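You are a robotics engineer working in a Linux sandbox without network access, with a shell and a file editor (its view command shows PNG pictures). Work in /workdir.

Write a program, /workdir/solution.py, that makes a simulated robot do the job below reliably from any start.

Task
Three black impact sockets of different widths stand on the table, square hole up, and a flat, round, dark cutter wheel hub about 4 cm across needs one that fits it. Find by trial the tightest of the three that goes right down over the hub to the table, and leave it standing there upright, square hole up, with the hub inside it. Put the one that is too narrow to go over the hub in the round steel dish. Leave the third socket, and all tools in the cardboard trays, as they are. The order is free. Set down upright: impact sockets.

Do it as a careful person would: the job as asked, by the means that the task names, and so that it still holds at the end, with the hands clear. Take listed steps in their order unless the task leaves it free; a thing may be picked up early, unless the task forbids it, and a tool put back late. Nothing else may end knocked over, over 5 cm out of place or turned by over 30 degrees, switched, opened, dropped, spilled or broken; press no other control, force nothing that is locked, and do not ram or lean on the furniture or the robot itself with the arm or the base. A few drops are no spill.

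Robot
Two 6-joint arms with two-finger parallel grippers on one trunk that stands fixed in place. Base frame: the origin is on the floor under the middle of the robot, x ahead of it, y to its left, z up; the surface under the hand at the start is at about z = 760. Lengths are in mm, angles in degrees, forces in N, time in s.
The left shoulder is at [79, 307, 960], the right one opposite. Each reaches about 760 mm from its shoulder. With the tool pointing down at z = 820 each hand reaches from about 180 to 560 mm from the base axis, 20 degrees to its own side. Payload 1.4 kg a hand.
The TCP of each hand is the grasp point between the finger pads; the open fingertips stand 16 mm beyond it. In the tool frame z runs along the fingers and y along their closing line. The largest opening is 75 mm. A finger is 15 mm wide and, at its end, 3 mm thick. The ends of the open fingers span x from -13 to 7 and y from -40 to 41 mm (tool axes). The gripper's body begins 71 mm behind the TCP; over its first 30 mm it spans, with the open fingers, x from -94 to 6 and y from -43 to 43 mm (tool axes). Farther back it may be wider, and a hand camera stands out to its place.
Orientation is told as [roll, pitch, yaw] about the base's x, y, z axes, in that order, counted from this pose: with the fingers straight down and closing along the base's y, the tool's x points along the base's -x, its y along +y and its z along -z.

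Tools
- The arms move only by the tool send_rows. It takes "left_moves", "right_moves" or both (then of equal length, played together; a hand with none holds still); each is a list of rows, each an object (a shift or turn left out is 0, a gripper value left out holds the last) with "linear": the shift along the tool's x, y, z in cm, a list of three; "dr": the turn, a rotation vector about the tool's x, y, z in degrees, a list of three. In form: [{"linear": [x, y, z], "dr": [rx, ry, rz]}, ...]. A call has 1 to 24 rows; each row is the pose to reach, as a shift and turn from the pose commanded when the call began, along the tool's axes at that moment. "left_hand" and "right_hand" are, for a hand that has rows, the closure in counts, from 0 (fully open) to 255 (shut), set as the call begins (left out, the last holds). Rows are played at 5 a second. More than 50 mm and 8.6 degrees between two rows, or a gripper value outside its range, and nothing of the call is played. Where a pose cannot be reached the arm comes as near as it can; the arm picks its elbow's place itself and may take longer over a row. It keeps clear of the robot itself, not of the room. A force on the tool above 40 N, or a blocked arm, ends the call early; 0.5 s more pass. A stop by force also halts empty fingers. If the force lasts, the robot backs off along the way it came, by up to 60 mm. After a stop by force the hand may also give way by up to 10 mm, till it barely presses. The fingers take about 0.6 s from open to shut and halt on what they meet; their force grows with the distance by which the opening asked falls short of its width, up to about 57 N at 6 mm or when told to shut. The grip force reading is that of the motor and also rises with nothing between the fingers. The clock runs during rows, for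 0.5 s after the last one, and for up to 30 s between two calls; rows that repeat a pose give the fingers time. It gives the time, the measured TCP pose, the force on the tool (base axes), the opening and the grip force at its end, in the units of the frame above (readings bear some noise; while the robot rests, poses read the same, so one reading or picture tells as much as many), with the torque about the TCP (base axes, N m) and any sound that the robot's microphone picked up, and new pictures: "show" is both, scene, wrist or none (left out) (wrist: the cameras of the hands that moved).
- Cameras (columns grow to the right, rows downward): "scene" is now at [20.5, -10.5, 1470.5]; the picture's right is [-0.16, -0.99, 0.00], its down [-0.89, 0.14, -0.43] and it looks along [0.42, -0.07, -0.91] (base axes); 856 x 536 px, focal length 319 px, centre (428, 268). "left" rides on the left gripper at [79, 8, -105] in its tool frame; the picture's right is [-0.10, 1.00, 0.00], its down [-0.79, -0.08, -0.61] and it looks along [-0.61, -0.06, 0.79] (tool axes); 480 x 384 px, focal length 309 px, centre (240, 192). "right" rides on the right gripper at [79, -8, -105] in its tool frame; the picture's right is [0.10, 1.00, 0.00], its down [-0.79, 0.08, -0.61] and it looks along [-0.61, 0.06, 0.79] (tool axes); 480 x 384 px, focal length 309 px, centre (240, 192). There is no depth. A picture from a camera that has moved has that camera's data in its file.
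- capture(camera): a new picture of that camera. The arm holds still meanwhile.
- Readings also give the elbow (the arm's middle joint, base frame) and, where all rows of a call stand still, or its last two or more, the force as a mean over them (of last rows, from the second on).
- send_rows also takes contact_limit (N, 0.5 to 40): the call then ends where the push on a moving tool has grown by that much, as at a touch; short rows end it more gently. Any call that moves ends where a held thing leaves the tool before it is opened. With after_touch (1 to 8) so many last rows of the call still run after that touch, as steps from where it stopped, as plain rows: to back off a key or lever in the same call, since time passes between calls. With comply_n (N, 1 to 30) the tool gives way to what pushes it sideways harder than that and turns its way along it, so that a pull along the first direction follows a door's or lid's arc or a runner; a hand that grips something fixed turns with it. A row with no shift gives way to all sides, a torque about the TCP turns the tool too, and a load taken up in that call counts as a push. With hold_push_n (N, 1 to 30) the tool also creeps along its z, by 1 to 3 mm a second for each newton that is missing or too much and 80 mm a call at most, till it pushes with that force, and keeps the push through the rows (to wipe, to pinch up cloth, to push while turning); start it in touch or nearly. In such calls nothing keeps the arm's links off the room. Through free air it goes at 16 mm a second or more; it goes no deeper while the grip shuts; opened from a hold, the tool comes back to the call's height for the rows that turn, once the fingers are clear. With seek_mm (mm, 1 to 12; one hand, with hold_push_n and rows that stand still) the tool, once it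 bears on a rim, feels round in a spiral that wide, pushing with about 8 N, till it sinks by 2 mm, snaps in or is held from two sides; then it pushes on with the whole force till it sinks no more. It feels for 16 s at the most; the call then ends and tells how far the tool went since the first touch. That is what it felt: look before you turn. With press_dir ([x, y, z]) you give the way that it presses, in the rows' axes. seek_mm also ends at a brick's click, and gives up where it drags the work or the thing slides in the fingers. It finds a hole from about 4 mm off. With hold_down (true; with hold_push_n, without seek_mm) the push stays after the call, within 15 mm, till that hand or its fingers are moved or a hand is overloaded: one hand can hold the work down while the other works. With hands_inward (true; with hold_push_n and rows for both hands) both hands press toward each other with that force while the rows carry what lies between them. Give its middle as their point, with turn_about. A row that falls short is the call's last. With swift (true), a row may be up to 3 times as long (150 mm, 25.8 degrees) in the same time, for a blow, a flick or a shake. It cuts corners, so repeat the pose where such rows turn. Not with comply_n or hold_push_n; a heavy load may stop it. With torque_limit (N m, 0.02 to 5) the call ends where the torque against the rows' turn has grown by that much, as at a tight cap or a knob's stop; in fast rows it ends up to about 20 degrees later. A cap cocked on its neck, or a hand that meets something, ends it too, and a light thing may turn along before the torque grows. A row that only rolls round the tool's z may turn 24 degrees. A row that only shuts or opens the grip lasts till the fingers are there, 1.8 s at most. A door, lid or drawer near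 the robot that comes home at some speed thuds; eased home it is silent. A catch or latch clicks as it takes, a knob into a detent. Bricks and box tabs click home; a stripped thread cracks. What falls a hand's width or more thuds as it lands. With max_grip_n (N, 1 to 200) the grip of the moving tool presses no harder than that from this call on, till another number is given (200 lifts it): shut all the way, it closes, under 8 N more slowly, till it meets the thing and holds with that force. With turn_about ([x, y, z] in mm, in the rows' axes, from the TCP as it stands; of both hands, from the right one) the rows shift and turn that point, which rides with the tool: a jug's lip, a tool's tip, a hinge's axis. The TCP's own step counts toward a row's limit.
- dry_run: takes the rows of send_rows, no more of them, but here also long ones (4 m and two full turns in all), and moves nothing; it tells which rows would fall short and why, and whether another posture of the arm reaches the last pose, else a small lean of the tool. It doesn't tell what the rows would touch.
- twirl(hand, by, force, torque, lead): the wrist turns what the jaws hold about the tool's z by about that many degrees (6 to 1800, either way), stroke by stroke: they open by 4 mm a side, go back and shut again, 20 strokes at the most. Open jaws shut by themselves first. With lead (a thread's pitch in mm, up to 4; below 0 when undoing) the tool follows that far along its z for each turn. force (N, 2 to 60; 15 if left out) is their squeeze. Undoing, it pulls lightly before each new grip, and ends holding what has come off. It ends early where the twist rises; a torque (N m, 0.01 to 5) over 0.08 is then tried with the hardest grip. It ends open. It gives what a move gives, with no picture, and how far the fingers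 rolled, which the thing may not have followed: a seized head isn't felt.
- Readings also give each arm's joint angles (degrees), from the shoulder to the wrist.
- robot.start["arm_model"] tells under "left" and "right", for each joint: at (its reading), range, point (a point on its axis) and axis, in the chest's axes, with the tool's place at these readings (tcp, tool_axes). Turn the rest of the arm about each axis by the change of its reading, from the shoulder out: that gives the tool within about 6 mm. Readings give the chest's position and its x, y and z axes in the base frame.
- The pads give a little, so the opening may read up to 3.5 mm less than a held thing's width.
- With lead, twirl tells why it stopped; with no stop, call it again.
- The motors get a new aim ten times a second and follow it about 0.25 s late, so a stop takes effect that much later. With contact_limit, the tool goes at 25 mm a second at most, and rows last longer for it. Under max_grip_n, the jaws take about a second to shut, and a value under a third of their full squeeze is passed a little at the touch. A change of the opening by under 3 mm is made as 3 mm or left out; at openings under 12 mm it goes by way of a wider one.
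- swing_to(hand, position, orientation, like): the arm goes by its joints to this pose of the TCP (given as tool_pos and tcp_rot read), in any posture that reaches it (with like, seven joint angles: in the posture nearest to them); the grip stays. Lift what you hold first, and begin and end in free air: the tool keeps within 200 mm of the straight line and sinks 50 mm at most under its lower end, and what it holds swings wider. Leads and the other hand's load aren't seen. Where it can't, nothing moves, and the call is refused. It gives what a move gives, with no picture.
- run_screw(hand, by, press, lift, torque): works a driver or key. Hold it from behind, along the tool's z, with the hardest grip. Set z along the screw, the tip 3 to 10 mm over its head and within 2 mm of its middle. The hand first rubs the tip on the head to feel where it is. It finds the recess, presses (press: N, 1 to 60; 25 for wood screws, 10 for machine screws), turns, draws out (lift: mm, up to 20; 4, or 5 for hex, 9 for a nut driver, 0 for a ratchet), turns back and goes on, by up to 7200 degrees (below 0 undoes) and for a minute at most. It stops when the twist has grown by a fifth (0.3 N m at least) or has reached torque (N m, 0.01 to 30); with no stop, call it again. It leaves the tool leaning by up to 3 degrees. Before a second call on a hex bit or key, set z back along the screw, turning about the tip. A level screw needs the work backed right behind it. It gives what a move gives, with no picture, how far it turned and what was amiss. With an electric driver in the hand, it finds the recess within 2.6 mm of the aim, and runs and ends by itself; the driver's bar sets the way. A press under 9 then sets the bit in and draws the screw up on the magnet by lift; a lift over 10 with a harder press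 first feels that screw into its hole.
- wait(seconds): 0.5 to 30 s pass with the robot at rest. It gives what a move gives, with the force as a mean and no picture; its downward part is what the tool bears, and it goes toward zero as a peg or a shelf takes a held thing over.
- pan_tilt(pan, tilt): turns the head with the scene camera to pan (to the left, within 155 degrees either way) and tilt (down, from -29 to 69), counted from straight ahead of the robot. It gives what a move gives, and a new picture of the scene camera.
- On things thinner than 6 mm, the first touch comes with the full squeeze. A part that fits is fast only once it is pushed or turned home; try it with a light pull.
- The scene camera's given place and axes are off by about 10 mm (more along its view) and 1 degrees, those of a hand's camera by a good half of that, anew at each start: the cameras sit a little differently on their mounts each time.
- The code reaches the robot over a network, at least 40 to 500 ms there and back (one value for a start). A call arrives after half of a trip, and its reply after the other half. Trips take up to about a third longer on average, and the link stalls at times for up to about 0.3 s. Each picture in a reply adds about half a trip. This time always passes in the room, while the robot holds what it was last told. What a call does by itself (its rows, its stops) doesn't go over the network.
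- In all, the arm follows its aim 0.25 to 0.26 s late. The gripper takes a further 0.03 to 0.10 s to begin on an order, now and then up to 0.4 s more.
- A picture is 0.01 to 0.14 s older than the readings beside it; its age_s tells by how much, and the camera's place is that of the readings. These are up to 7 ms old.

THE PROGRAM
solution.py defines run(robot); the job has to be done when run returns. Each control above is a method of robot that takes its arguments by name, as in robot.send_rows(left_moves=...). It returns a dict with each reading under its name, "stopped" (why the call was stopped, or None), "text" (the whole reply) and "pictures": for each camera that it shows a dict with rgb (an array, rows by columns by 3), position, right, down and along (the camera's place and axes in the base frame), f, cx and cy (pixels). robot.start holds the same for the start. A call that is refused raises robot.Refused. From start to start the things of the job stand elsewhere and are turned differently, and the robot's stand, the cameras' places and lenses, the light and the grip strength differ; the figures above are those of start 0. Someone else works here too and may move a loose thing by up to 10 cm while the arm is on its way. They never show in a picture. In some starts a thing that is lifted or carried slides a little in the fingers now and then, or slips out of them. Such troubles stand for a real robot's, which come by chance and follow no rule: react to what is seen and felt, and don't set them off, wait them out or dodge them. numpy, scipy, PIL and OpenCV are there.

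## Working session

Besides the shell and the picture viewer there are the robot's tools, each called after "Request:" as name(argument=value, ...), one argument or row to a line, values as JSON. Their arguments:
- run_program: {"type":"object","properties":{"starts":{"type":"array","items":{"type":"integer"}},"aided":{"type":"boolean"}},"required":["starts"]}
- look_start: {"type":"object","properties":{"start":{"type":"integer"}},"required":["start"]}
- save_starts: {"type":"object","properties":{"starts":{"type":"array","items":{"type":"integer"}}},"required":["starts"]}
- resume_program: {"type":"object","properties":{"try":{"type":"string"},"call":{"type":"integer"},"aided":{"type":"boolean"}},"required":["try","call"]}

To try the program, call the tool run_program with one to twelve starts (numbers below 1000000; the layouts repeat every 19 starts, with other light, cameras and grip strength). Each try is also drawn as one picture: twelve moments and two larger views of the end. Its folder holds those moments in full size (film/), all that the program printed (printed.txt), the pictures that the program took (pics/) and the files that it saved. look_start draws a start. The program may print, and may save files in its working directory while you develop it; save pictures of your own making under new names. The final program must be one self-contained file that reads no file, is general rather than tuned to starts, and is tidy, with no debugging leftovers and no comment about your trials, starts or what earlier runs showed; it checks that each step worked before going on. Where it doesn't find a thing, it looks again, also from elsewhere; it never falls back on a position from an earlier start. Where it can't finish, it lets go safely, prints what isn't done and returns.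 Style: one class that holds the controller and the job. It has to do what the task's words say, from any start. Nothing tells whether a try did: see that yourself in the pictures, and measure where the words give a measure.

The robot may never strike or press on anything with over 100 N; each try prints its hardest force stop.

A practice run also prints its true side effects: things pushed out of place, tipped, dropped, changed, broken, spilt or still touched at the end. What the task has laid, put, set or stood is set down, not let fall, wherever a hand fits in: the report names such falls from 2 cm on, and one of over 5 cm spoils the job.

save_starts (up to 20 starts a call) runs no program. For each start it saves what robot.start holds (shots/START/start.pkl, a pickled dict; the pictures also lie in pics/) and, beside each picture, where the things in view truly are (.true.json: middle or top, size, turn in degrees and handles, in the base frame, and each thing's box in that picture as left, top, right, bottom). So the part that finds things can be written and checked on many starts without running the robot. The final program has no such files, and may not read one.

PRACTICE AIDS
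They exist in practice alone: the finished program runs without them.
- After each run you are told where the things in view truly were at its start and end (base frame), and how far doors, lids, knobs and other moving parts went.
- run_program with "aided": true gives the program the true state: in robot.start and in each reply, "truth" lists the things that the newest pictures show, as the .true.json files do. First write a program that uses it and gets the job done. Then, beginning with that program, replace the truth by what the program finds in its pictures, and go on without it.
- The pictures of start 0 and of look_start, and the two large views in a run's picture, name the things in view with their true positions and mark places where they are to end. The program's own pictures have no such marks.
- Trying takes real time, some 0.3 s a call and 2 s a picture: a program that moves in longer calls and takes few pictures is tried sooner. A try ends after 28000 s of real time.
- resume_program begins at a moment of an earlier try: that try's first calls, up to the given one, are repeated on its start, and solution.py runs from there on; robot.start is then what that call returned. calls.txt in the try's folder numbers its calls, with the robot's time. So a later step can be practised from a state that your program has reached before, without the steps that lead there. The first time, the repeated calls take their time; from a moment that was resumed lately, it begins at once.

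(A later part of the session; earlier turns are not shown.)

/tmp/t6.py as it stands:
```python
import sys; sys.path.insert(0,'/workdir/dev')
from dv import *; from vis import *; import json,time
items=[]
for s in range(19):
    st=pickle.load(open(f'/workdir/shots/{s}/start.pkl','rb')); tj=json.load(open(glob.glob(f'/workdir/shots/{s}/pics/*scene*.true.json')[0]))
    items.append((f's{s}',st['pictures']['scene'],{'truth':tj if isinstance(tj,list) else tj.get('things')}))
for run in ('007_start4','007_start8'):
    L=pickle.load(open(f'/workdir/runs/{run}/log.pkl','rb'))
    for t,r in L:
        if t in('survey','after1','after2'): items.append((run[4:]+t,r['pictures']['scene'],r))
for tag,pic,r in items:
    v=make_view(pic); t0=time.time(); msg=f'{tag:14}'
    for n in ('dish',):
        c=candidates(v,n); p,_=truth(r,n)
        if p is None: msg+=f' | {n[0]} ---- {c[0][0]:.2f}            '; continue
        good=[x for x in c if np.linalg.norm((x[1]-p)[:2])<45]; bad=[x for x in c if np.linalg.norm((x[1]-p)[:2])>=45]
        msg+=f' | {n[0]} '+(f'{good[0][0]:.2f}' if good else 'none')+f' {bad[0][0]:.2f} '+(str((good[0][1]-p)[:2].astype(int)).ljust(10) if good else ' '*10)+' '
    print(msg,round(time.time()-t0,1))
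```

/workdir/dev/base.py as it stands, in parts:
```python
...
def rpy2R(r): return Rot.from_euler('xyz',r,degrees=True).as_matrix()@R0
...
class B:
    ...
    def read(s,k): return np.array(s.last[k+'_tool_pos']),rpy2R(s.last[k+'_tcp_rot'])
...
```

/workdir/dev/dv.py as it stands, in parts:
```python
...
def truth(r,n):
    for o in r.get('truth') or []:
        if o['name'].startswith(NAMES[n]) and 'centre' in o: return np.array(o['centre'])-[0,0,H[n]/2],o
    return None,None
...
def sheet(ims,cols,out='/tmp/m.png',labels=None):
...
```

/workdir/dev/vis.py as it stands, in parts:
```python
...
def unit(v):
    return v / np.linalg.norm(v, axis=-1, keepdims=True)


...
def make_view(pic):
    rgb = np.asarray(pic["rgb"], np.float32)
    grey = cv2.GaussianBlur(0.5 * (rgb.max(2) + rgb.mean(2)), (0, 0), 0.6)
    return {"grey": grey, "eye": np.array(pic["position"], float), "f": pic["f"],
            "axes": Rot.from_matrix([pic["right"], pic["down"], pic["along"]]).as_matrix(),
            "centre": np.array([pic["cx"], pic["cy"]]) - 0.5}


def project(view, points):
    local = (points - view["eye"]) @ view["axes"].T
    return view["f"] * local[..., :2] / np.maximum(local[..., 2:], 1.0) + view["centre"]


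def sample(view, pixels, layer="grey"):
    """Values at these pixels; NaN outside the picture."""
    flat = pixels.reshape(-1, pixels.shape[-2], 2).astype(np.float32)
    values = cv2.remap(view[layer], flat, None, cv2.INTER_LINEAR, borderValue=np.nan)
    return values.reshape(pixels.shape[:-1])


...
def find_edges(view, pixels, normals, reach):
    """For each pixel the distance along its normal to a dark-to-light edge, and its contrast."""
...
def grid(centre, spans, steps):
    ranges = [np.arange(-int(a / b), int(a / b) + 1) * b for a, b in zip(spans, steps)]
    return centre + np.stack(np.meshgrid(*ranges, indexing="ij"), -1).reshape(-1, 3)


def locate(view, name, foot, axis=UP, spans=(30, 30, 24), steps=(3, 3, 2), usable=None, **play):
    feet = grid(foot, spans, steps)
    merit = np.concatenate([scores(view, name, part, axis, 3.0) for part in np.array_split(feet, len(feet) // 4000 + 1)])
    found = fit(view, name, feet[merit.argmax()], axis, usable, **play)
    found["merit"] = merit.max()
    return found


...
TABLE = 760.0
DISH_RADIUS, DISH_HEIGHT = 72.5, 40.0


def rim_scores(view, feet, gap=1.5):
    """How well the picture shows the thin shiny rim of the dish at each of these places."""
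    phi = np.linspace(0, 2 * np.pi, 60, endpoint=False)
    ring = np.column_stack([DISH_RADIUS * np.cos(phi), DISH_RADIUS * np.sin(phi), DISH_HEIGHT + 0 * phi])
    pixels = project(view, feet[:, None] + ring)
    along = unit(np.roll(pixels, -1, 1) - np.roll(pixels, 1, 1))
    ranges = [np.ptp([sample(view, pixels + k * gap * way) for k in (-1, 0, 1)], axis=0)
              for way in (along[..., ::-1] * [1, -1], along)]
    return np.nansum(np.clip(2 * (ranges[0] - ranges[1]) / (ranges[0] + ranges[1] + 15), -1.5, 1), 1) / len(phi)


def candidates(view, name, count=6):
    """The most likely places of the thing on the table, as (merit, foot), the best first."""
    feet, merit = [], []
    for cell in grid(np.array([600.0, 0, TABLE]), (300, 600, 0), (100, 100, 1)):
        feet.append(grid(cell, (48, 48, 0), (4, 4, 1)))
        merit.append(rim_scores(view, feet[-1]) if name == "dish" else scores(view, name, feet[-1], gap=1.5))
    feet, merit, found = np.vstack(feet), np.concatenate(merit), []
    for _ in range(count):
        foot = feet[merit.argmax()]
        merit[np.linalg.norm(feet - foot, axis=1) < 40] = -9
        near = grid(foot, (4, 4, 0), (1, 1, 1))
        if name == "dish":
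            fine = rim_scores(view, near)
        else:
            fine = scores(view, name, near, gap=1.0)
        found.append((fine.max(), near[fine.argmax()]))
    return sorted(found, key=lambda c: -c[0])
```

Request:
run_program(
  starts=[19,20,21,22,24,25,28,31,33,34,35,37],
  aided=true,
)

```text
start 19: the program ran to its end; ended at 6 s after 3 calls; force stops 0; side effects: none; picture: runs/008_start19/film.png
truly, at the start (base frame, mm): large impact socket middle [490.0, 70.0, 788.0], turned -90.0 degrees; cutter wheel hub middle [450.0, -50.0, 767.0], turned -90.0 degrees; loose impact socket middle [510.0, -150.0, 788.0], turned -90.0 degrees; dish top [460.0, -300.0, 774.0], turned -90.0 degrees; giant impact socket middle [450.0, 220.0, 802.0], turned -90.0 degrees; steel parts dish middle [460.0, -300.0, 781.0], turned -90.0 degrees; coin middle [580.0, -240.0, 761.0], turned -90.0 degrees; lot ticket middle [630.0, -330.0, 760.0], turned -90.0 degrees; steel bench block middle [620.0, 250.0, 771.0], turned -90.0 degrees; flat screwdriver middle [695.0, 590.0, 776.0], turned 0.0 degrees; microfibre cloth middle [712.0, -82.0, 763.0], its own corners [[598.0, 36.0, 763.0], [593.0, -189.0, 763.0], [819.0, -195.0, 763.0], [824.0, 29.0, 764.0]], 100% lying open; chrome socket middle [700.0, 390.0, 780.0], turned -90.0 degrees
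truly, at the end (base frame, mm): large impact socket middle [490.0, 70.0, 788.0], turned -90.0 degrees; cutter wheel hub middle [450.0, -50.0, 767.0], turned -90.0 degrees; loose impact socket middle [510.0, -150.0, 788.0], turned -90.0 degrees; dish top [460.0, -300.0, 774.0], turned -90.0 degrees; giant impact socket middle [450.0, 220.0, 802.0], turned -90.0 degrees; steel parts dish middle [460.0, -300.0, 781.0], turned -90.0 degrees; steel flat bar middle [400.0, -620.0, 764.0], turned -90.0 degrees; coin middle [580.0, -240.0, 761.0], turned -90.0 degrees; lot ticket middle [630.0, -330.0, 760.0], turned -90.0 degrees; vice jaw middle [325.0, -810.0, 830.0], slid to 0.0 (shut 0.0, open 80.0); oily rag middle [619.0, -583.0, 761.0], its own corners [[501.0, -463.0, 761.0], [500.0, -701.0, 761.0], [733.0, -706.0, 761.0], [740.0, -466.0, 761.0]], 100% lying open; steel bench block middle [620.0, 250.0, 771.0], turned -90.0 degrees; flat screwdriver middle [695.0, 590.0, 776.0], turned 0.0 degrees
truly, parts that move: vice jaw slides from 0 (shut) to 80 (open) mm: 0 at the start, 0 to 0 on the way, 0 at the end

start 20: the program ran to its end; ended at 5 s after 3 calls; force stops 0; side effects: none; picture: runs/008_start20/film.png
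truly, at the start (base frame, mm): large impact socket middle [490.0, 70.0, 788.0], turned -90.0 degrees; cutter wheel hub middle [450.0, -50.0, 767.0], turned -90.0 degrees; loose impact socket middle [510.0, -150.0, 788.0], turned -90.0 degrees; dish top [460.0, -300.0, 774.0], turned -90.0 degrees; giant impact socket middle [450.0, 220.0, 802.0], turned -90.0 degrees; steel parts dish middle [460.0, -300.0, 781.0], turned -90.0 degrees; coin middle [580.0, -240.0, 761.0], turned -90.0 degrees; lot ticket middle [630.0, -330.0, 760.0], turned -90.0 degrees; steel bench block middle [620.0, 250.0, 771.0], turned -90.0 degrees; flat screwdriver middle [695.0, 590.0, 776.0], turned 0.0 degrees; chrome socket middle [700.0, 390.0, 780.0], turned -90.0 degrees
truly, at the end (base frame, mm): large impact socket middle [490.0, 70.0, 788.0], turned -90.0 degrees; cutter wheel hub middle [450.0, -50.0, 767.0], turned -90.0 degrees; loose impact socket middle [510.0, -150.0, 788.0], turned -90.0 degrees; dish top [460.0, -300.0, 774.0], turned -90.0 degrees; giant impact socket middle [450.0, 220.0, 802.0], turned -90.0 degrees; steel parts dish middle [460.0, -300.0, 781.0], turned -90.0 degrees; steel flat bar middle [400.0, -620.0, 764.0], turned -90.0 degrees; coin middle [580.0, -240.0, 761.0], turned -90.0 degrees; lot ticket middle [630.0, -330.0, 760.0], turned -90.0 degrees; oily rag middle [619.0, -583.0, 761.0], its own corners [[501.0, -463.0, 761.0], [500.0, -701.0, 761.0], [733.0, -706.0, 761.0], [740.0, -466.0, 761.0]], 100% lying open; vice jaw middle [325.0, -810.0, 830.0], slid to 0.0 (shut 0.0, open 80.0); steel bench block middle [620.0, 250.0, 771.0], turned -90.0 degrees; flat screwdriver middle [695.0, 590.0, 776.0], turned 0.0 degrees
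truly, parts that move: vice jaw slides from 0 (shut) to 80 (open) mm: 0 at the start, 0 to 0 on the way, 0 at the end

start 21: the program ran to its end; ended at 7 s after 3 calls; force stops 0; side effects: none; picture: runs/008_start21/film.png
truly, at the start (base frame, mm): large impact socket middle [690.0, 170.0, 788.0], turned -90.0 degrees; cutter wheel hub middle [650.0, 50.0, 767.0], turned -90.0 degrees; loose impact socket middle [710.0, -50.0, 788.0], turned -90.0 degrees; dish top [660.0, -200.0, 774.0], turned -90.0 degrees; giant impact socket middle [650.0, 320.0, 802.0], turned -90.0 degrees
truly, at the end (base frame, mm): large impact socket middle [690.0, 170.0, 788.0], turned -90.0 degrees; cutter wheel hub middle [650.0, 50.0, 767.0], turned -90.0 degrees; loose impact socket middle [710.0, -50.0, 788.0], turned -90.0 degrees; dish top [660.0, -200.0, 774.0], turned -90.0 degrees; giant impact socket middle [650.0, 320.0, 802.0], turned -90.0 degrees; vice screw bar middle [451.0, -710.0, 806.0], turned to 0.0 degrees (shut 0.0, open 200.0); vice jaw middle [525.0, -710.0, 830.0], slid to 0.0 (shut 0.0, open 80.0); steel flat bar middle [600.0, -520.0, 764.0], turned -90.0 degrees
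truly, parts that move: vice screw bar turns from 0 (shut) to 200 (open) degrees: 0 at the start, 0 to 0 on the way, 0 at the end; vice jaw slides from 0 (shut) to 80 (open) mm: 0 at the start, 0 to 0 on the way, 0 at the end

start 22: the program ran to its end; ended at 6 s after 3 calls; force stops 0; side effects: none; picture: runs/008_start22/film.png
truly, at the start (base frame, mm): large impact socket middle [540.0, 220.0, 788.0], turned -90.0 degrees; cutter wheel hub middle [500.0, 100.0, 767.0], turned -90.0 degrees; loose impact socket middle [560.0, 0.0, 788.0], turned -90.0 degrees; dish top [510.0, -150.0, 774.0], turned -90.0 degrees; giant impact socket middle [500.0, 370.0, 802.0], turned -90.0 degrees; steel parts dish middle [510.0, -150.0, 781.0], turned -90.0 degrees; coin middle [630.0, -90.0, 761.0], turned -90.0 degrees; steel flat bar middle [450.0, -470.0, 764.0], turned -90.0 degrees; lot ticket middle [680.0, -180.0, 760.0], turned -90.0 degrees
truly, at the end (base frame, mm): large impact socket middle [540.0, 220.0, 788.0], turned -90.0 degrees; cutter wheel hub middle [500.0, 100.0, 767.0], turned -90.0 degrees; loose impact socket middle [560.0, 0.0, 788.0], turned -90.0 degrees; dish top [510.0, -150.0, 774.0], turned -90.0 degrees; giant impact socket middle [500.0, 370.0, 802.0], turned -90.0 degrees; steel flat bar middle [450.0, -470.0, 764.0], turned -90.0 degrees; vice jaw middle [375.0, -660.0, 830.0], slid to 0.0 (shut 0.0, open 80.0); vice screw bar middle [301.0, -660.0, 806.0], turned to 0.0 degrees (shut 0.0, open 200.0); oil sprayer trigger middle [623.0, -680.0, 985.0], turned to -0.0 degrees (shut 0.0, open 20.0); steel bench block middle [670.0, 400.0, 771.0], turned -90.0 degrees; steel parts dish middle [510.0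, -150.0, 781.0], turned -90.0 degrees; oily rag middle [669.0, -433.0, 761.0], its own corners [[551.0, -313.0, 761.0], [550.0, -551.0, 761.0], [783.0, -556.0, 761.0], [790.0, -316.0, 761.0]], 100% lying open; oil sprayer middle [660.0, -680.0, 895.0], turned 0.0 degrees
truly, parts that move: vice jaw slides from 0 (shut) to 80 (open) mm: 0 at the start, 0 to 0 on the way, 0 at the end; vice screw bar turns from 0 (shut) to 200 (open) degrees: 0 at the start, 0 to 0 on the way, 0 at the end; oil sprayer trigger turns from 0 (shut) to 20 (open) degrees: -0 at the start, -0 to -0 on the way, -0 at the end

start 24: the program ran to its end; ended at 7 s after 3 calls; force stops 0; side effects: none; picture: runs/008_start24/film.png
truly, at the start (base frame, mm): large impact socket middle [490.0, 120.0, 788.0], turned -90.0 degrees; cutter wheel hub middle [450.0, 0.0, 767.0], turned -90.0 degrees; loose impact socket middle [510.0, -100.0, 788.0], turned -90.0 degrees; dish top [460.0, -250.0, 774.0], turned -90.0 degrees; giant impact socket middle [450.0, 270.0, 802.0], turned -90.0 degrees; steel parts dish middle [460.0, -250.0, 781.0], turned -90.0 degrees; coin middle [580.0, -190.0, 761.0], turned -90.0 degrees; steel bench block middle [620.0, 300.0, 771.0], turned -90.0 degrees; lot ticket middle [630.0, -280.0, 760.0], turned -90.0 degrees
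truly, at the end (base frame, mm): large impact socket middle [490.0, 120.0, 788.0], turned -90.0 degrees; cutter wheel hub middle [450.0, 0.0, 767.0], turned -90.0 degrees; loose impact socket middle [510.0, -100.0, 788.0], turned -90.0 degrees; dish top [460.0, -250.0, 774.0], turned -90.0 degrees; giant impact socket middle [450.0, 270.0, 802.0], turned -90.0 degrees; steel flat bar middle [400.0, -570.0, 764.0], turned -90.0 degrees; steel parts dish middle [460.0, -250.0, 781.0], turned -90.0 degrees; vice jaw middle [325.0, -760.0, 830.0], slid to 0.0 (shut 0.0, open 80.0); steel bench block middle [620.0, 300.0, 771.0], turned -90.0 degrees; oily rag middle [619.0, -533.0, 761.0], its own corners [[501.0, -413.0, 761.0], [500.0, -651.0, 761.0], [733.0, -656.0, 761.0], [740.0, -416.0, 761.0]], 100% lying open; lot ticket middle [630.0, -280.0, 760.0], turned -90.0 degrees; chrome socket middle [700.0, 440.0, 780.0], turned -90.0 degrees
truly, parts that move: vice jaw slides from 0 (shut) to 80 (open) mm: 0 at the start, 0 to 0 on the way, 0 at the end; oil sprayer trigger turns from 0 (shut) to 20 (open) degrees: -0 at the start, -0 to -0 on the way, -0 at the end

start 25: the program ran to its end; ended at 6 s after 3 calls; force stops 0; side effects: none; picture: runs/008_start25/film.png
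truly, at the start (base frame, mm): large impact socket middle [590.0, 270.0, 788.0], turned -90.0 degrees; cutter wheel hub middle [550.0, 150.0, 767.0], turned -90.0 degrees; loose impact socket middle [610.0, 50.0, 788.0], turned -90.0 degrees; dish top [560.0, -100.0, 774.0], turned -90.0 degrees; giant impact socket middle [550.0, 420.0, 802.0], turned -90.0 degrees; steel parts dish middle [560.0, -100.0, 781.0], turned -90.0 degrees
truly, at the end (base frame, mm): large impact socket middle [590.0, 270.0, 788.0], turned -90.0 degrees; cutter wheel hub middle [550.0, 150.0, 767.0], turned -90.0 degrees; loose impact socket middle [610.0, 50.0, 788.0], turned -90.0 degrees; dish top [560.0, -100.0, 774.0], turned -90.0 degrees; giant impact socket middle [550.0, 420.0, 802.0], turned -90.0 degrees; vice jaw middle [426.0, -610.0, 830.0], slid to 0.0 (shut 0.0, open 80.0); vice screw bar middle [351.0, -610.0, 806.0], turned to 0.0 degrees (shut 0.0, open 200.0); steel flat bar middle [500.0, -420.0, 764.0], turned -90.0 degrees; oil sprayer trigger middle [673.0, -630.0, 985.0], turned to -0.0 degrees (shut 0.0, open 20.0)
truly, parts that move: vice jaw slides from 0 (shut) to 80 (open) mm: 0 at the start, 0 to 0 on the way, 0 at the end; vice screw bar turns from 0 (shut) to 200 (open) degrees: 0 at the start, 0 to 0 on the way, 0 at the end; oil sprayer trigger turns from 0 (shut) to 20 (open) degrees: -0 at the start, -0 to -0 on the way, -0 at the end

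start 28: the program ran to its end; ended at 7 s after 3 calls; force stops 0; side effects: none; picture: runs/008_start28/film.png
truly, at the start (base frame, mm): large impact socket middle [490.0, 270.0, 788.0], turned -90.0 degrees; cutter wheel hub middle [450.0, 150.0, 767.0], turned -90.0 degrees; loose impact socket middle [510.0, 50.0, 788.0], turned -90.0 degrees; dish top [460.0, -100.0, 774.0], turned -90.0 degrees; giant impact socket middle [450.0, 420.0, 802.0], turned -90.0 degrees; steel parts dish middle [460.0, -100.0, 781.0], turned -90.0 degrees; coin middle [580.0, -40.0, 761.0], turned -90.0 degrees; steel bench block middle [620.0, 450.0, 771.0], turned -90.0 degrees; lot ticket middle [630.0, -130.0, 760.0], turned -90.0 degrees
truly, at the end (base frame, mm): large impact socket middle [490.0, 270.0, 788.0], turned -90.0 degrees; cutter wheel hub middle [450.0, 150.0, 767.0], turned -90.0 degrees; loose impact socket middle [510.0, 50.0, 788.0], turned -90.0 degrees; dish top [460.0, -100.0, 774.0], turned -90.0 degrees; giant impact socket middle [450.0, 420.0, 802.0], turned -90.0 degrees; vice jaw middle [325.0, -610.0, 830.0], slid to 0.0 (shut 0.0, open 80.0); steel flat bar middle [400.0, -420.0, 764.0], turned -90.0 degrees; vice screw bar middle [251.0, -610.0, 806.0], turned to 0.0 degrees (shut 0.0, open 200.0); oil sprayer trigger middle [573.0, -630.0, 985.0], turned to -0.0 degrees (shut 0.0, open 20.0); oil sprayer middle [610.0, -630.0, 895.0], turned 0.0 degrees; steel bench block middle [620.0, 450.0, 771.0], turned -90.0 degrees; oily rag middle [619.0, -383.0, 761.0], its own corners [[501.0, -263.0, 761.0], [500.0, -501.0, 761.0], [733.0, -506.0, 761.0], [740.0, -266.0, 761.0]], 100% lying open
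truly, parts that move: vice jaw slides from 0 (shut) to 80 (open) mm: 0 at the start, 0 to 0 on the way, 0 at the end; vice screw bar turns from 0 (shut) to 200 (open) degrees: 0 at the start, 0 to 0 on the way, 0 at the end; oil sprayer trigger turns from 0 (shut) to 20 (open) degrees: -0 at the start, -0 to -0 on the way, -0 at the end

start 31: the program ran to its end; ended at 5 s after 3 calls; force stops 0; side effects: none; picture: runs/008_start31/film.png
truly, at the start (base frame, mm): large impact socket middle [540.0, 120.0, 788.0], turned -90.0 degrees; cutter wheel hub middle [500.0, 0.0, 767.0], turned -90.0 degrees; loose impact socket middle [560.0, -100.0, 788.0], turned -90.0 degrees; giant impact socket middle [500.0, 270.0, 802.0], turned -90.0 degrees; steel parts dish middle [510.0, -250.0, 781.0], turned -90.0 degrees; coin middle [630.0, -190.0, 761.0], turned -90.0 degrees
truly, at the end (base frame, mm): large impact socket middle [540.0, 120.0, 788.0], turned -90.0 degrees; cutter wheel hub middle [500.0, 0.0, 767.0], turned -90.0 degrees; loose impact socket middle [560.0, -100.0, 788.0], turned -90.0 degrees; dish top [510.0, -250.0, 774.0], turned -90.0 degrees; giant impact socket middle [500.0, 270.0, 802.0], turned -90.0 degrees; steel flat bar middle [450.0, -570.0, 764.0], turned -90.0 degrees; vice jaw middle [375.0, -760.0, 830.0], slid to 0.0 (shut 0.0, open 80.0); steel parts dish middle [510.0, -250.0, 781.0], turned -90.0 degrees; vice screw bar middle [301.0, -760.0, 806.0], turned to 0.0 degrees (shut 0.0, open 200.0)
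truly, parts that move: vice jaw slides from 0 (shut) to 80 (open) mm: 0 at the start, 0 to 0 on the way, 0 at the end; vice screw bar turns from 0 (shut) to 200 (open) degrees: 0 at the start, 0 to 0 on the way, 0 at the end

start 33: the program ran to its end; ended at 6 s after 3 calls; force stops 0; side effects: none; picture: runs/008_start33/film.png
truly, at the start (base frame, mm): large impact socket middle [540.0, 120.0, 788.0], turned -90.0 degrees; cutter wheel hub middle [500.0, 0.0, 767.0], turned -90.0 degrees; loose impact socket middle [560.0, -100.0, 788.0], turned -90.0 degrees; dish top [510.0, -250.0, 774.0], turned -90.0 degrees; giant impact socket middle [500.0, 270.0, 802.0], turned -90.0 degrees; steel parts dish middle [510.0, -250.0, 781.0], turned -90.0 degrees; coin middle [630.0, -190.0, 761.0], turned -90.0 degrees; lot ticket middle [680.0, -280.0, 760.0], turned -90.0 degrees
truly, at the end (base frame, mm): large impact socket middle [540.0, 120.0, 788.0], turned -90.0 degrees; cutter wheel hub middle [500.0, 0.0, 767.0], turned -90.0 degrees; loose impact socket middle [560.0, -100.0, 788.0], turned -90.0 degrees; dish top [510.0, -250.0, 774.0], turned -90.0 degrees; giant impact socket middle [500.0, 270.0, 802.0], turned -90.0 degrees; steel flat bar middle [450.0, -570.0, 764.0], turned -90.0 degrees; steel parts dish middle [510.0, -250.0, 781.0], turned -90.0 degrees; vice jaw middle [375.0, -760.0, 830.0], slid to 0.0 (shut 0.0, open 80.0); vice screw bar middle [301.0, -760.0, 806.0], turned to 0.0 degrees (shut 0.0, open 200.0); oily rag middle [669.0, -533.0, 761.0], its own corners [[551.0, -413.0, 761.0], [550.0, -651.0, 761.0], [783.0, -656.0, 761.0], [790.0, -416.0, 761.0]], 100% lying open
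truly, parts that move: vice jaw slides from 0 (shut) to 80 (open) mm: 0 at the start, 0 to 0 on the way, 0 at the end; vice screw bar turns from 0 (shut) to 200 (open) degrees: 0 at the start, 0 to 0 on the way, 0 at the end

start 34: the program ran to its end; ended at 7 s after 3 calls; force stops 0; side effects: none; picture: runs/008_start34/film.png
truly, at the start (base frame, mm): large impact socket middle [640.0, 170.0, 788.0], turned -90.0 degrees; cutter wheel hub middle [600.0, 50.0, 767.0], turned -90.0 degrees; loose impact socket middle [660.0, -50.0, 788.0], turned -90.0 degrees; giant impact socket middle [600.0, 320.0, 802.0], turned -90.0 degrees; steel parts dish middle [610.0, -200.0, 781.0], turned -90.0 degrees
truly, at the end (base frame, mm): large impact socket middle [640.0, 170.0, 788.0], turned -90.0 degrees; cutter wheel hub middle [600.0, 50.0, 767.0], turned -90.0 degrees; loose impact socket middle [660.0, -50.0, 788.0], turned -90.0 degrees; dish top [610.0, -200.0, 774.0], turned -90.0 degrees; giant impact socket middle [600.0, 320.0, 802.0], turned -90.0 degrees; steel flat bar middle [550.0, -520.0, 764.0], turned -90.0 degrees; vice screw bar middle [401.0, -710.0, 806.0], turned to 0.0 degrees (shut 0.0, open 200.0); vice jaw middle [475.0, -710.0, 830.0], slid to 0.0 (shut 0.0, open 80.0)
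truly, parts that move: vice screw bar turns from 0 (shut) to 200 (open) degrees: 0 at the start, 0 to 0 on the way, 0 at the end; vice jaw slides from 0 (shut) to 80 (open) mm: 0 at the start, 0 to 0 on the way, 0 at the end

start 35: the program ran to its end; ended at 6 s after 3 calls; force stops 0; side effects: none; picture: runs/008_start35/film.png
truly, at the start (base frame, mm): large impact socket middle [540.0, 170.0, 788.0], turned -90.0 degrees; cutter wheel hub middle [500.0, 50.0, 767.0], turned -90.0 degrees; loose impact socket middle [560.0, -50.0, 788.0], turned -90.0 degrees; giant impact socket middle [500.0, 320.0, 802.0], turned -90.0 degrees; steel parts dish middle [510.0, -200.0, 781.0], turned -90.0 degrees; coin middle [630.0, -140.0, 761.0], turned -90.0 degrees; lot ticket middle [680.0, -230.0, 760.0], turned -90.0 degrees
truly, at the end (base frame, mm): large impact socket middle [540.0, 170.0, 788.0], turned -90.0 degrees; cutter wheel hub middle [500.0, 50.0, 767.0], turned -90.0 degrees; loose impact socket middle [560.0, -50.0, 788.0], turned -90.0 degrees; dish top [510.0, -200.0, 774.0], turned -90.0 degrees; giant impact socket middle [500.0, 320.0, 802.0], turned -90.0 degrees; steel flat bar middle [450.0, -520.0, 764.0], turned -90.0 degrees; vice jaw middle [375.0, -710.0, 830.0], slid to 0.0 (shut 0.0, open 80.0); vice screw bar middle [301.0, -710.0, 806.0], turned to 0.0 degrees (shut 0.0, open 200.0); steel parts dish middle [510.0, -200.0, 781.0], turned -90.0 degrees; oil sprayer trigger middle [623.0, -730.0, 985.0], turned to -0.0 degrees (shut 0.0, open 20.0); oily rag middle [669.0, -483.0, 761.0], its own corners [[551.0, -363.0, 761.0], [550.0, -601.0, 761.0], [783.0, -606.0, 761.0], [790.0, -366.0, 761.0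]], 100% lying open; steel bench block middle [670.0, 350.0, 771.0], turned -90.0 degrees
truly, parts that move: vice jaw slides from 0 (shut) to 80 (open) mm: 0 at the start, 0 to 0 on the way, 0 at the end; vice screw bar turns from 0 (shut) to 200 (open) degrees: 0 at the start, 0 to 0 on the way, 0 at the end; oil sprayer trigger turns from 0 (shut) to 20 (open) degrees: -0 at the start, -0 to -0 on the way, -0 at the end

start 37: the program ran to its end; ended at 6 s after 3 calls; force stops 0; side effects: none; picture: runs/008_start37/film.png
truly, at the start (base frame, mm): large impact socket middle [490.0, 120.0, 788.0], turned -90.0 degrees; cutter wheel hub middle [450.0, 0.0, 767.0], turned -90.0 degrees; loose impact socket middle [510.0, -100.0, 788.0], turned -90.0 degrees; dish top [460.0, -250.0, 774.0], turned -90.0 degrees; giant impact socket middle [450.0, 270.0, 802.0], turned -90.0 degrees; steel parts dish middle [460.0, -250.0, 781.0], turned -90.0 degrees; coin middle [580.0, -190.0, 761.0], turned -90.0 degrees; lot ticket middle [630.0, -280.0, 760.0], turned -90.0 degrees; steel bench block middle [620.0, 300.0, 771.0], turned -90.0 degrees
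truly, at the end (base frame, mm): large impact socket middle [490.0, 120.0, 788.0], turned -90.0 degrees; cutter wheel hub middle [450.0, 0.0, 767.0], turned -90.0 degrees; loose impact socket middle [510.0, -100.0, 788.0], turned -90.0 degrees; dish top [460.0, -250.0, 774.0], turned -90.0 degrees; giant impact socket middle [450.0, 270.0, 802.0], turned -90.0 degrees; steel flat bar middle [400.0, -570.0, 764.0], turned -90.0 degrees; steel parts dish middle [460.0, -250.0, 781.0], turned -90.0 degrees; vice jaw middle [325.0, -760.0, 830.0], slid to 0.0 (shut 0.0, open 80.0); oily rag middle [619.0, -533.0, 761.0], its own corners [[501.0, -413.0, 761.0], [500.0, -651.0, 761.0], [733.0, -656.0, 761.0], [740.0, -416.0, 761.0]], 100% lying open; steel bench block middle [620.0, 300.0, 771.0], turned -90.0 degrees; lot ticket middle [630.0, -280.0, 760.0], turned -90.0 degrees; coin middle [580.0, -190.0, 761.0], turned -90.0 degrees
truly, parts that move: vice jaw slides from 0 (shut) to 80 (open) mm: 0 at the start, 0 to 0 on the way, 0 at the end
```

```bash
cd /workdir; cat > /tmp/t7.py <<'E'
import sys; sys.path.insert(0,'/workdir/dev')
from dv import *; from vis import *
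ims=[];lab=[];hs=[]
for run in sorted(glob.glob('/workdir/runs/008*')):
    L=pickle.load(open(f'{run}/log.pkl','rb')); r=L[-1][1]
    pic=r['pictures']['scene']; v=make_view(pic); p,_=truth(r,'hub'); c=project(v,p+[10,-250,20]).astype(int)
    a=np.array(pic['rgb'])[max(c[1]-45,0):c[1]+45,c[0]-55:c[0]+55]; ims.append(cv2.resize(a,None,fx=3,fy=3,interpolation=cv2.INTER_CUBIC)); lab.append(run[-7:])
sheet(ims,4,labels=lab)
E
python3 /tmp/t7.py
```

```text
(no output)
```

View /tmp/m.png

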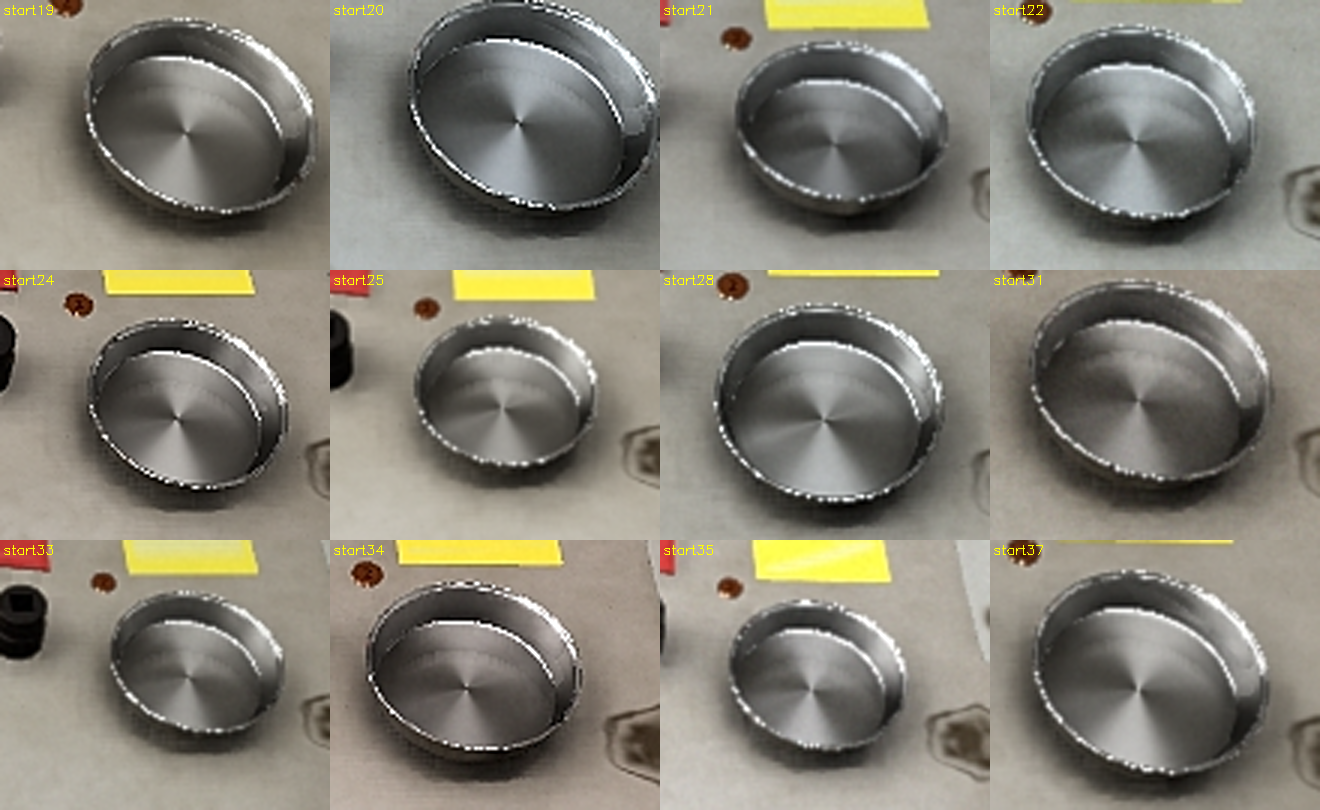

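```bash
cd /workdir; cat > /tmp/t8.py <<'E'
import sys; sys.path.insert(0,'/workdir/dev')
from dv import *; from vis import *
from scipy.optimize import minimize
phi=np.linspace(0,2*np.pi,90,endpoint=False)
def ring(r,z,ph): return np.c_[r*np.cos(ph),r*np.sin(ph),z+0*ph]
for run in sorted(glob.glob('/workdir/runs/008*')):
    L=pickle.load(open(f'{run}/log.pkl','rb')); r=L[-1][1]
    pic=r['pictures']['scene']; v=make_view(pic); p,_=truth(r,'hub')
    v['ridge']=cv2.GaussianBlur(np.minimum(cv2.morphologyEx(v['grey'],cv2.MORPH_TOPHAT,np.ones((5,5))),40),(0,0),.7)
    offs=[]
    for n in('hub','narrow'):
        t,_=truth(r,n); f=locate(v,n,t,spans=(36,36,0),steps=(2,2,1),lean=.001,rise=.1,reaches=(2,2)); offs.append(f['foot']-t)
    c=p+[10,-250,0]+offs[1]+(offs[1]-offs[0])*1.0
    f=lambda x:-sample(v,project(v,c+[x[0],x[1],0]+ring(x[2],41,phi))[None],'ridge').mean()
    best=min((minimize(f,[a,b,73],method='Nelder-Mead',options={'initial_simplex':np.array([a,b,73])+np.r_[np.zeros((1,3)),2*np.eye(3)]}) for a in(-4,0,4) for b in (-4,0,4)),key=lambda m:m.fun)
    c2=c+[best.x[0],best.x[1],0]; az=np.arctan2(*(c2-v['eye'])[1::-1]); ph=az+np.linspace(-1.2,1.2,40)
    G=[(sample(v,project(v,c2+ring(rr,z,ph))[None],'ridge').mean(),rr,z) for rr in np.arange(50,70,.5) for z in np.arange(0,25,1.)]
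    print(run[-7:],offs[1],best.x,-round(best.fun,1),np.array(max(G)))
E
python3 /tmp/t8.py
```

```text
start19 [  8.63 -13.72   0.  ] [-3.22 -0.06 73.67] 17.1 [21.34 59.5  19.  ]
start20 [ 17.38 -16.64   0.01] [-3.81  1.39 73.68] 19.2 [20.16 62.5  16.  ]
start21 [-3.13 -8.58 -0.01] [ 5.57  1.24 71.59] 16.0 [22.15 63.   12.  ]
start22 [ 3.6  14.7  -0.01] [-3.63  0.62 72.82] 15.1 [23.12 62.5  14.  ]
start24 [-14.27  -3.85  -0.  ] [18.05 -5.1  73.69] 15.1 [21.18 60.5  17.  ]
start25 [ 6.11 -3.48 -0.01] [-1.57  0.67 73.93] 13.7 [21.4 67.   7. ]
start28 [-4.45 -1.07 -0.01] [ 1.12  3.03 71.14] 14.8 [24.16 62.5  12.  ]
start31 [ 3.72 13.33 -0.  ] [13.5  -4.21 74.56] 16.4 [22.94 64.   13.  ]
start33 [  7.82 -22.39  -0.01] [ 0.89  2.3  73.34] 13.2 [17.31 52.   24.  ]
start34 [-1.5  16.64 -0.01] [-0.75  1.83 71.15] 16.6 [20.92 59.   17.  ]
start35 [-2.76 12.02 -0.01] [-2.95  3.85 71.84] 12.4 [23.9 60.5 15. ]
start37 [-0.85 10.65 -0.01] [-3.01  2.18 72.31] 15.8 [23.35 63.   12.  ]
```

```bash
cd /workdir; python3 - <<'E'
s=open('dev/vis.py').read()
a=s.index('DISH_RADIUS, DISH_HEIGHT =');b=s.index('def candidates')
s=s[:a]+'''DISH_RIM, DISH_FLOOR = (73.0, 41.0), (62.5, 13.5)


def dish_scores(view, feet):
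    """How well the picture shows the dish's two shiny rings, with smooth ground beside them."""
    away = np.arctan2(*(feet.mean(0) - view["eye"])[1::-1])

    def shine(radius, height, arc=np.pi, count=48):
        phi = away + np.linspace(-arc, arc, count, endpoint=False)
        ring = np.column_stack([radius * np.cos(phi), radius * np.sin(phi), np.full(count, height)])
        return np.nan_to_num(sample(view, project(view, feet[:, None] + ring), "shine")).mean(1)

    rings = 0.65 * shine(*DISH_RIM) + 0.35 * shine(*DISH_FLOOR, 1.2, 20)
    ground = 0.6 * shine(DISH_RIM[0] + 14, DISH_RIM[1]) + 0.4 * shine(DISH_FLOOR[0] - 14, DISH_FLOOR[1], 1.2, 20)
    return rings - ground


'''+s[b:]
s=s.replace('rim_scores(','dish_scores(')
s=s.replace('''    return {"grey": grey, "eye"''','''    ridges = np.clip(cv2.morphologyEx(grey, cv2.MORPH_TOPHAT, np.ones((5, 5))) / 20, 0, 1)
    return {"grey": grey, "shine": cv2.GaussianBlur(cv2.dilate(ridges, np.ones((2, 2))), (0, 0), 0.7), "eye"''')
s=s.replace("cv2.GaussianBlur(cv2.dilate(ridges, np.ones((2, 2))), (0, 0), 0.7)","cv2.GaussianBlur(ridges, (0, 0), 0.9)")
open('dev/vis.py','w').write(s)
s=open('/tmp/t6.py').read()
s=s.replace("for run in ('007_start4','007_start8'):","items=[]\nfor run in ['007_start4','007_start8']+[x.split('/')[-1] for x in sorted(glob.glob('/workdir/runs/008*'))]:")
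s=s.replace("p,_=truth(r,n)","p,_=truth(r,n); p=truth(L[0][1],n)[0] if 0 else p\n        if n=='dish' and truth(r,'hub')[0] is not None: p=truth(r,'hub')[0]+[10,-250,0]")
s=s.replace("for n in ('dish',)","for n in ('wide','middle','narrow','hub','dish')")
open('/tmp/t6.py','w').write(s)
E
python3 /tmp/t6.py
```

```text
start4survey   | w 0.99 0.29 [-8 -5]     | m 1.00 0.41 [-10  -5]   | n 1.00 0.64 [-11  -4]   | h 0.99 0.73 [-10  -5]   | d 0.44 0.21 [-11  -3]   1.9
start4after1   | w 0.99 0.28 [-7 -5]     | m 1.00 0.45 [-10  -5]   | n 0.54 0.65 [-3 -7]     | h 0.99 0.73 [-10  -4]   | d 0.31 0.21 [-10  -4]   2.0
start4after2   | w 0.99 0.28 [-7 -5]     | m 1.00 0.45 [-10  -5]   | n 0.59 0.64 [-2 -8]     | h ---- 0.73             | d 0.31 0.21 [-10  -4]   1.8
start8survey   | w 0.99 0.31 [  3 -13]   | m 1.00 0.46 [ -1 -15]   | n 1.00 0.85 [ -3 -18]   | h 0.99 0.81 [ -3 -16]   | d 0.39 0.23 [ -6 -21]   1.8
start8after1   | w 0.99 0.35 [  3 -13]   | m 1.00 0.46 [ -1 -15]   | n 1.00 0.84 [ -4 -16]   | h 0.99 0.82 [ -3 -16]   | d 0.39 0.22 [ -5 -20]   1.8
start8after2   | w 0.99 0.34 [  3 -13]   | m 0.93 0.46 [  3 -17]   | n 1.00 0.96 [ -4 -16]   | h 0.99 0.91 [ -4 -16]   | d 0.39 0.23 [ -5 -20]   1.7
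start19survey  | w 1.00 0.25 [11 -8]     | m 1.00 0.39 [  7 -11]   | n 1.00 0.63 [  7 -14]   | h 0.98 0.73 [  7 -12]   | d 0.48 0.22 [  7 -16]   1.8
start20survey  | w 0.99 0.25 [ 21 -13]   | m 1.00 0.38 [ 17 -15]   | n 1.00 0.58 [ 16 -17]   | h 1.00 0.68 [ 17 -15]   | d 0.49 0.17 [ 14 -18]   1.8
start21survey  | w 0.83 0.33 [  0 -17]   | m 0.80 0.38 [ -1 -13]   | n 0.93 0.79 [-1 -9]     | h 0.94 0.76 [ -1 -11]   | d 0.47 0.19 [-1 -5]     1.6
start22survey  | w 0.98 0.31 [ 9 21]     | m 0.99 0.37 [ 5 17]     | n 1.00 0.64 [ 3 15]     | h 0.92 0.70 [ 3 15]     | d 0.50 0.15 [ 0 14]     1.6
start24survey  | w 0.99 0.26 [-1  1]     | m 1.00 0.41 [-5 -3]     | n 1.00 0.66 [-6 -6]     | h 1.00 0.74 [-4 -5]     | d 0.45 0.21 [-6 -9]     1.7
start25survey  | w 0.98 0.26 [ 8 -2]     | m 0.98 0.41 [ 6 -3]     | n 1.00 0.73 [ 6 -4]     | h 0.92 0.81 [ 4 -4]     | d 0.46 0.18 [ 4 -5]     1.7
start28survey  | w 0.91 0.26 [ 4 -7]     | m 0.88 0.35 [ 0 -6]     | n 0.99 0.59 [-4 -1]     | h 0.89 0.66 [-2 -3]     | d 0.43 0.20 [-8  3]     1.7
start31survey  | w 0.80 0.29 [15 25]     | m 1.00 0.38 [13 18]     | n 1.00 0.63 [12 12]     | h 0.95 0.71 [11 15]     | d 0.47 0.20 [10  7]     1.7
start33survey  | w 0.97 0.29 [ 12 -24]   | m 0.98 0.41 [  9 -24]   | n 1.00 0.80 [  7 -23]   | h 0.94 0.79 [  8 -22]   | d 0.37 0.22 [  5 -22]   1.7
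start34survey  | w 0.99 0.24 [ 4 13]     | m 1.00 0.37 [ 0 13]     | n 1.00 0.60 [-2 17]     | h 1.00 0.71 [ 0 15]     | d 0.43 0.16 [-4 21]     1.7
start35survey  | w 0.99 0.34 [10 19]     | m 1.00 0.42 [ 3 14]     | n 1.00 0.72 [-3 12]     | h 0.91 0.80 [-1 14]     | d 0.42 0.21 [-9 14]     1.6
start37survey  | w 0.97 0.22 [ 8 19]     | m 1.00 0.37 [ 3 13]     | n 1.00 0.59 [-2 11]     | h 0.93 0.70 [ 0 12]     | d 0.48 0.21 [-6 11]     1.7
```

```bash
cd /workdir; cat > /tmp/t9.py <<'E'
import sys; sys.path.insert(0,'/workdir/dev')
from dv import *; from vis import *
ims=[]
for run in sorted(glob.glob('/workdir/runs/008*'))[:6]:
    L=pickle.load(open(f'{run}/log.pkl','rb'))
    for k,i in(('left',1),('right',2)):
        a=np.maximum(L[0][1]['pictures'][k]['rgb'],L[i][1]['pictures'][k]['rgb'])
        a=(255*(a/255.)**.7).astype('uint8')[110:240,90:400]; ims.append(cv2.resize(a,None,fx=2,fy=2,interpolation=cv2.INTER_CUBIC))
sheet(ims,2)
E
python3 /tmp/t9.py
```

```text
(no output)
```

View /tmp/m.png

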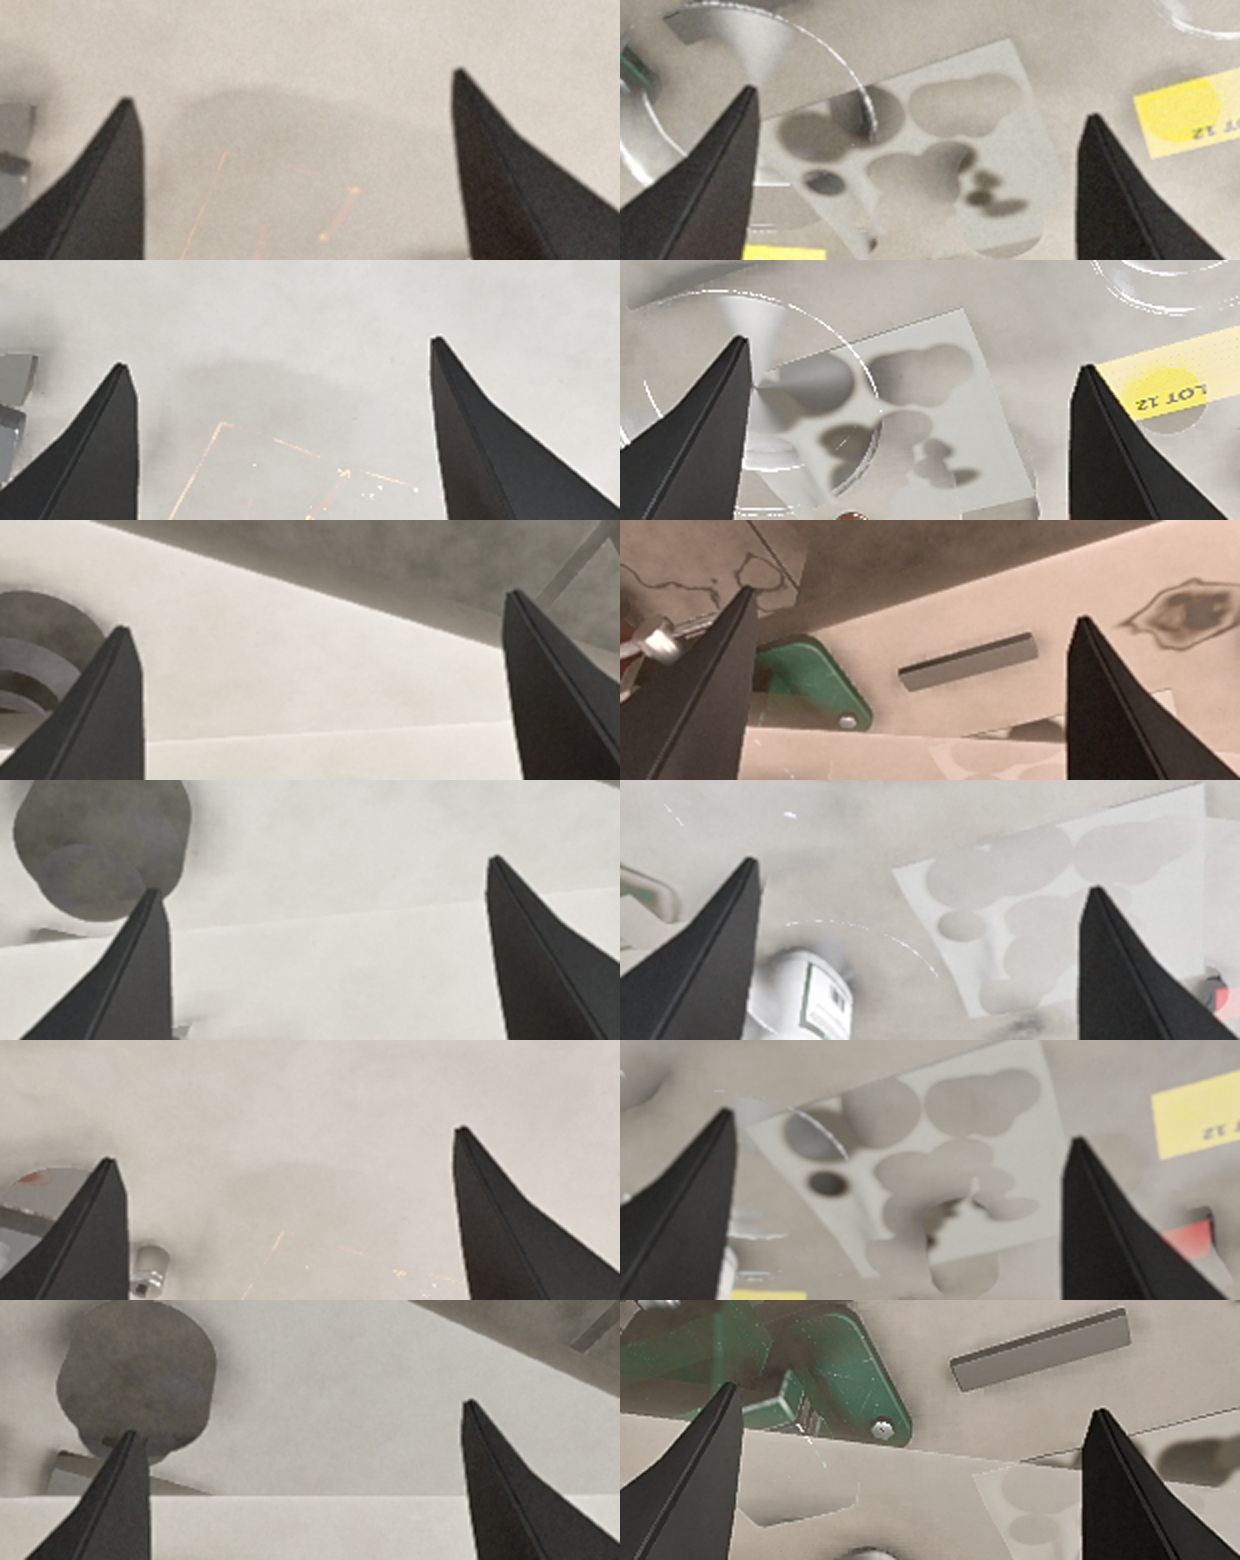

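```bash
cd /workdir; cat > /tmp/t10.py <<'E'
import sys; sys.path.insert(0,'/workdir/dev')
from dv import *; from vis import *; from base import rpy2R
from scipy.optimize import least_squares
obs=[]
for run in sorted(glob.glob('/workdir/runs/008*')):
    L=pickle.load(open(f'{run}/log.pkl','rb'))
    for k,i in(('left',1),('right',2)):
        r=L[i][1]; pic=dict(r['pictures'][k]); pic['rgb']=np.maximum(L[0][1]['pictures'][k]['rgb'],pic['rgb']); v=make_view(pic)
        P=np.array(r[k+'_tool_pos']);R=rpy2R(r[k+'_tcp_rot']); v['eye']=R.T@(v['eye']-P); v['axes']=v['axes']@R
        obs.append((run[-2:],k,v))
print(obs[0][2]['eye'],obs[1][2]['eye'],obs[0][2]['axes'])
pickle.dump(obs,open('/tmp/tips.pkl','wb'))
def template(x):
    # polyline per finger: outer far, tip outer, tip inner, pad corner, inner far
    poly=np.array([[x[0],x[1],x[2]],[x[3],40,16],[x[3],38,16],[x[4],37.5,x[5]],[x[6],37.5,-12]])
    pts=np.vstack([np.linspace(a,b,n+2)[1:-1] for a,b,n in zip(poly,poly[1:],(10,2,4,5))]); dirs=np.vstack([np.tile(b-a,(n,1)) for a,b,n in zip(poly,poly[1:],(10,2,4,5))])
    return np.vstack([pts,pts*[1,-1,1]]),np.vstack([dirs,-dirs*[1,-1,1]])
def geom(v,x,d):
    p,t=template(x); px=project(v,p+d); al=unit(project(v,p+d+.01*t)-px); return px,al[:,::-1]*[-1,1]
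x=np.array([5,46,-8,0,4,10,7.]); D=[]
for s,k,v in obs:
    px,n=geom(v,x,0); G=grid(np.zeros(3),(12,12,30),(1,1,1.5))@v['axes']; p,_=template(x); P=project(v,G[:,None]+p)[:32000]
    o,i=sample(v,P+2.5*n),sample(v,P-2.5*n); m=np.clip((o-i)/(o+i+20)*3,-.3,1).mean(1); D.append(G[m.argmax()])
D=np.array(D)
for it in range(6):
    E=[]
    for (s,k,v),d in zip(obs,D):
        px,n=geom(v,x,d); sh,c,_=find_edges(v,px,n,4 if it<3 else 2); E.append((px+sh[:,None]*n,np.clip(c/.5,0,1)))
    def f(y):
        out=[]
        for (s,k,v),d,(e,w) in zip(obs,y[7:].reshape(-1,3),E):
            px,n=geom(v,y[:7],d); out.append(((e-px)*n).sum(1)*w)
        return np.r_[np.concatenate(out),y[7:].reshape(-1,3).mean(0)@obs[0][2]['axes'].T*[3,3,.3],(y[:7]-x)*.1]
    r=least_squares(f,np.r_[x,D.ravel()],loss='soft_l1',f_scale=.5,max_nfev=6); x=r.x[:7]; D=r.x[7:].reshape(-1,3)
print(x,np.median(np.abs(r.fun))); C=np.array([v['axes']@d for (s,k,v),d in zip(obs,D)]); print(C.mean(0),C.std(0),C.min(0),C.max(0))
ims=[]
for (s,k,v),d in list(zip(obs,D))[:6]:
    a=cv2.resize(np.dstack([v['grey']]*3).astype('uint8')[120:230,100:390],None,fx=2,fy=2)
    for p in geom(v,x,d)[0]: cv2.circle(a,tuple(((p-[100,120])*2+.5).round().astype(int).tolist()),1,(0,255,0),-1)
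    ims.append(a)
sheet(ims,2)
E
python3 /tmp/t10.py
```

```text
[  78.17    7.26 -104.49] [  78.7    -7.74 -104.73] [[-0.1   1.    0.  ]
 [-0.79 -0.08 -0.61]
 [-0.61 -0.06  0.79]]
[ 8.93 43.93 -8.86  7.97  8.09  9.57 10.96] 0.07390518716465873
[-1.01 -0.05  4.96] [ 3.51  5.65 11.94] [ -7.24  -8.38 -23.52] [ 7.98 13.6  23.26]
```

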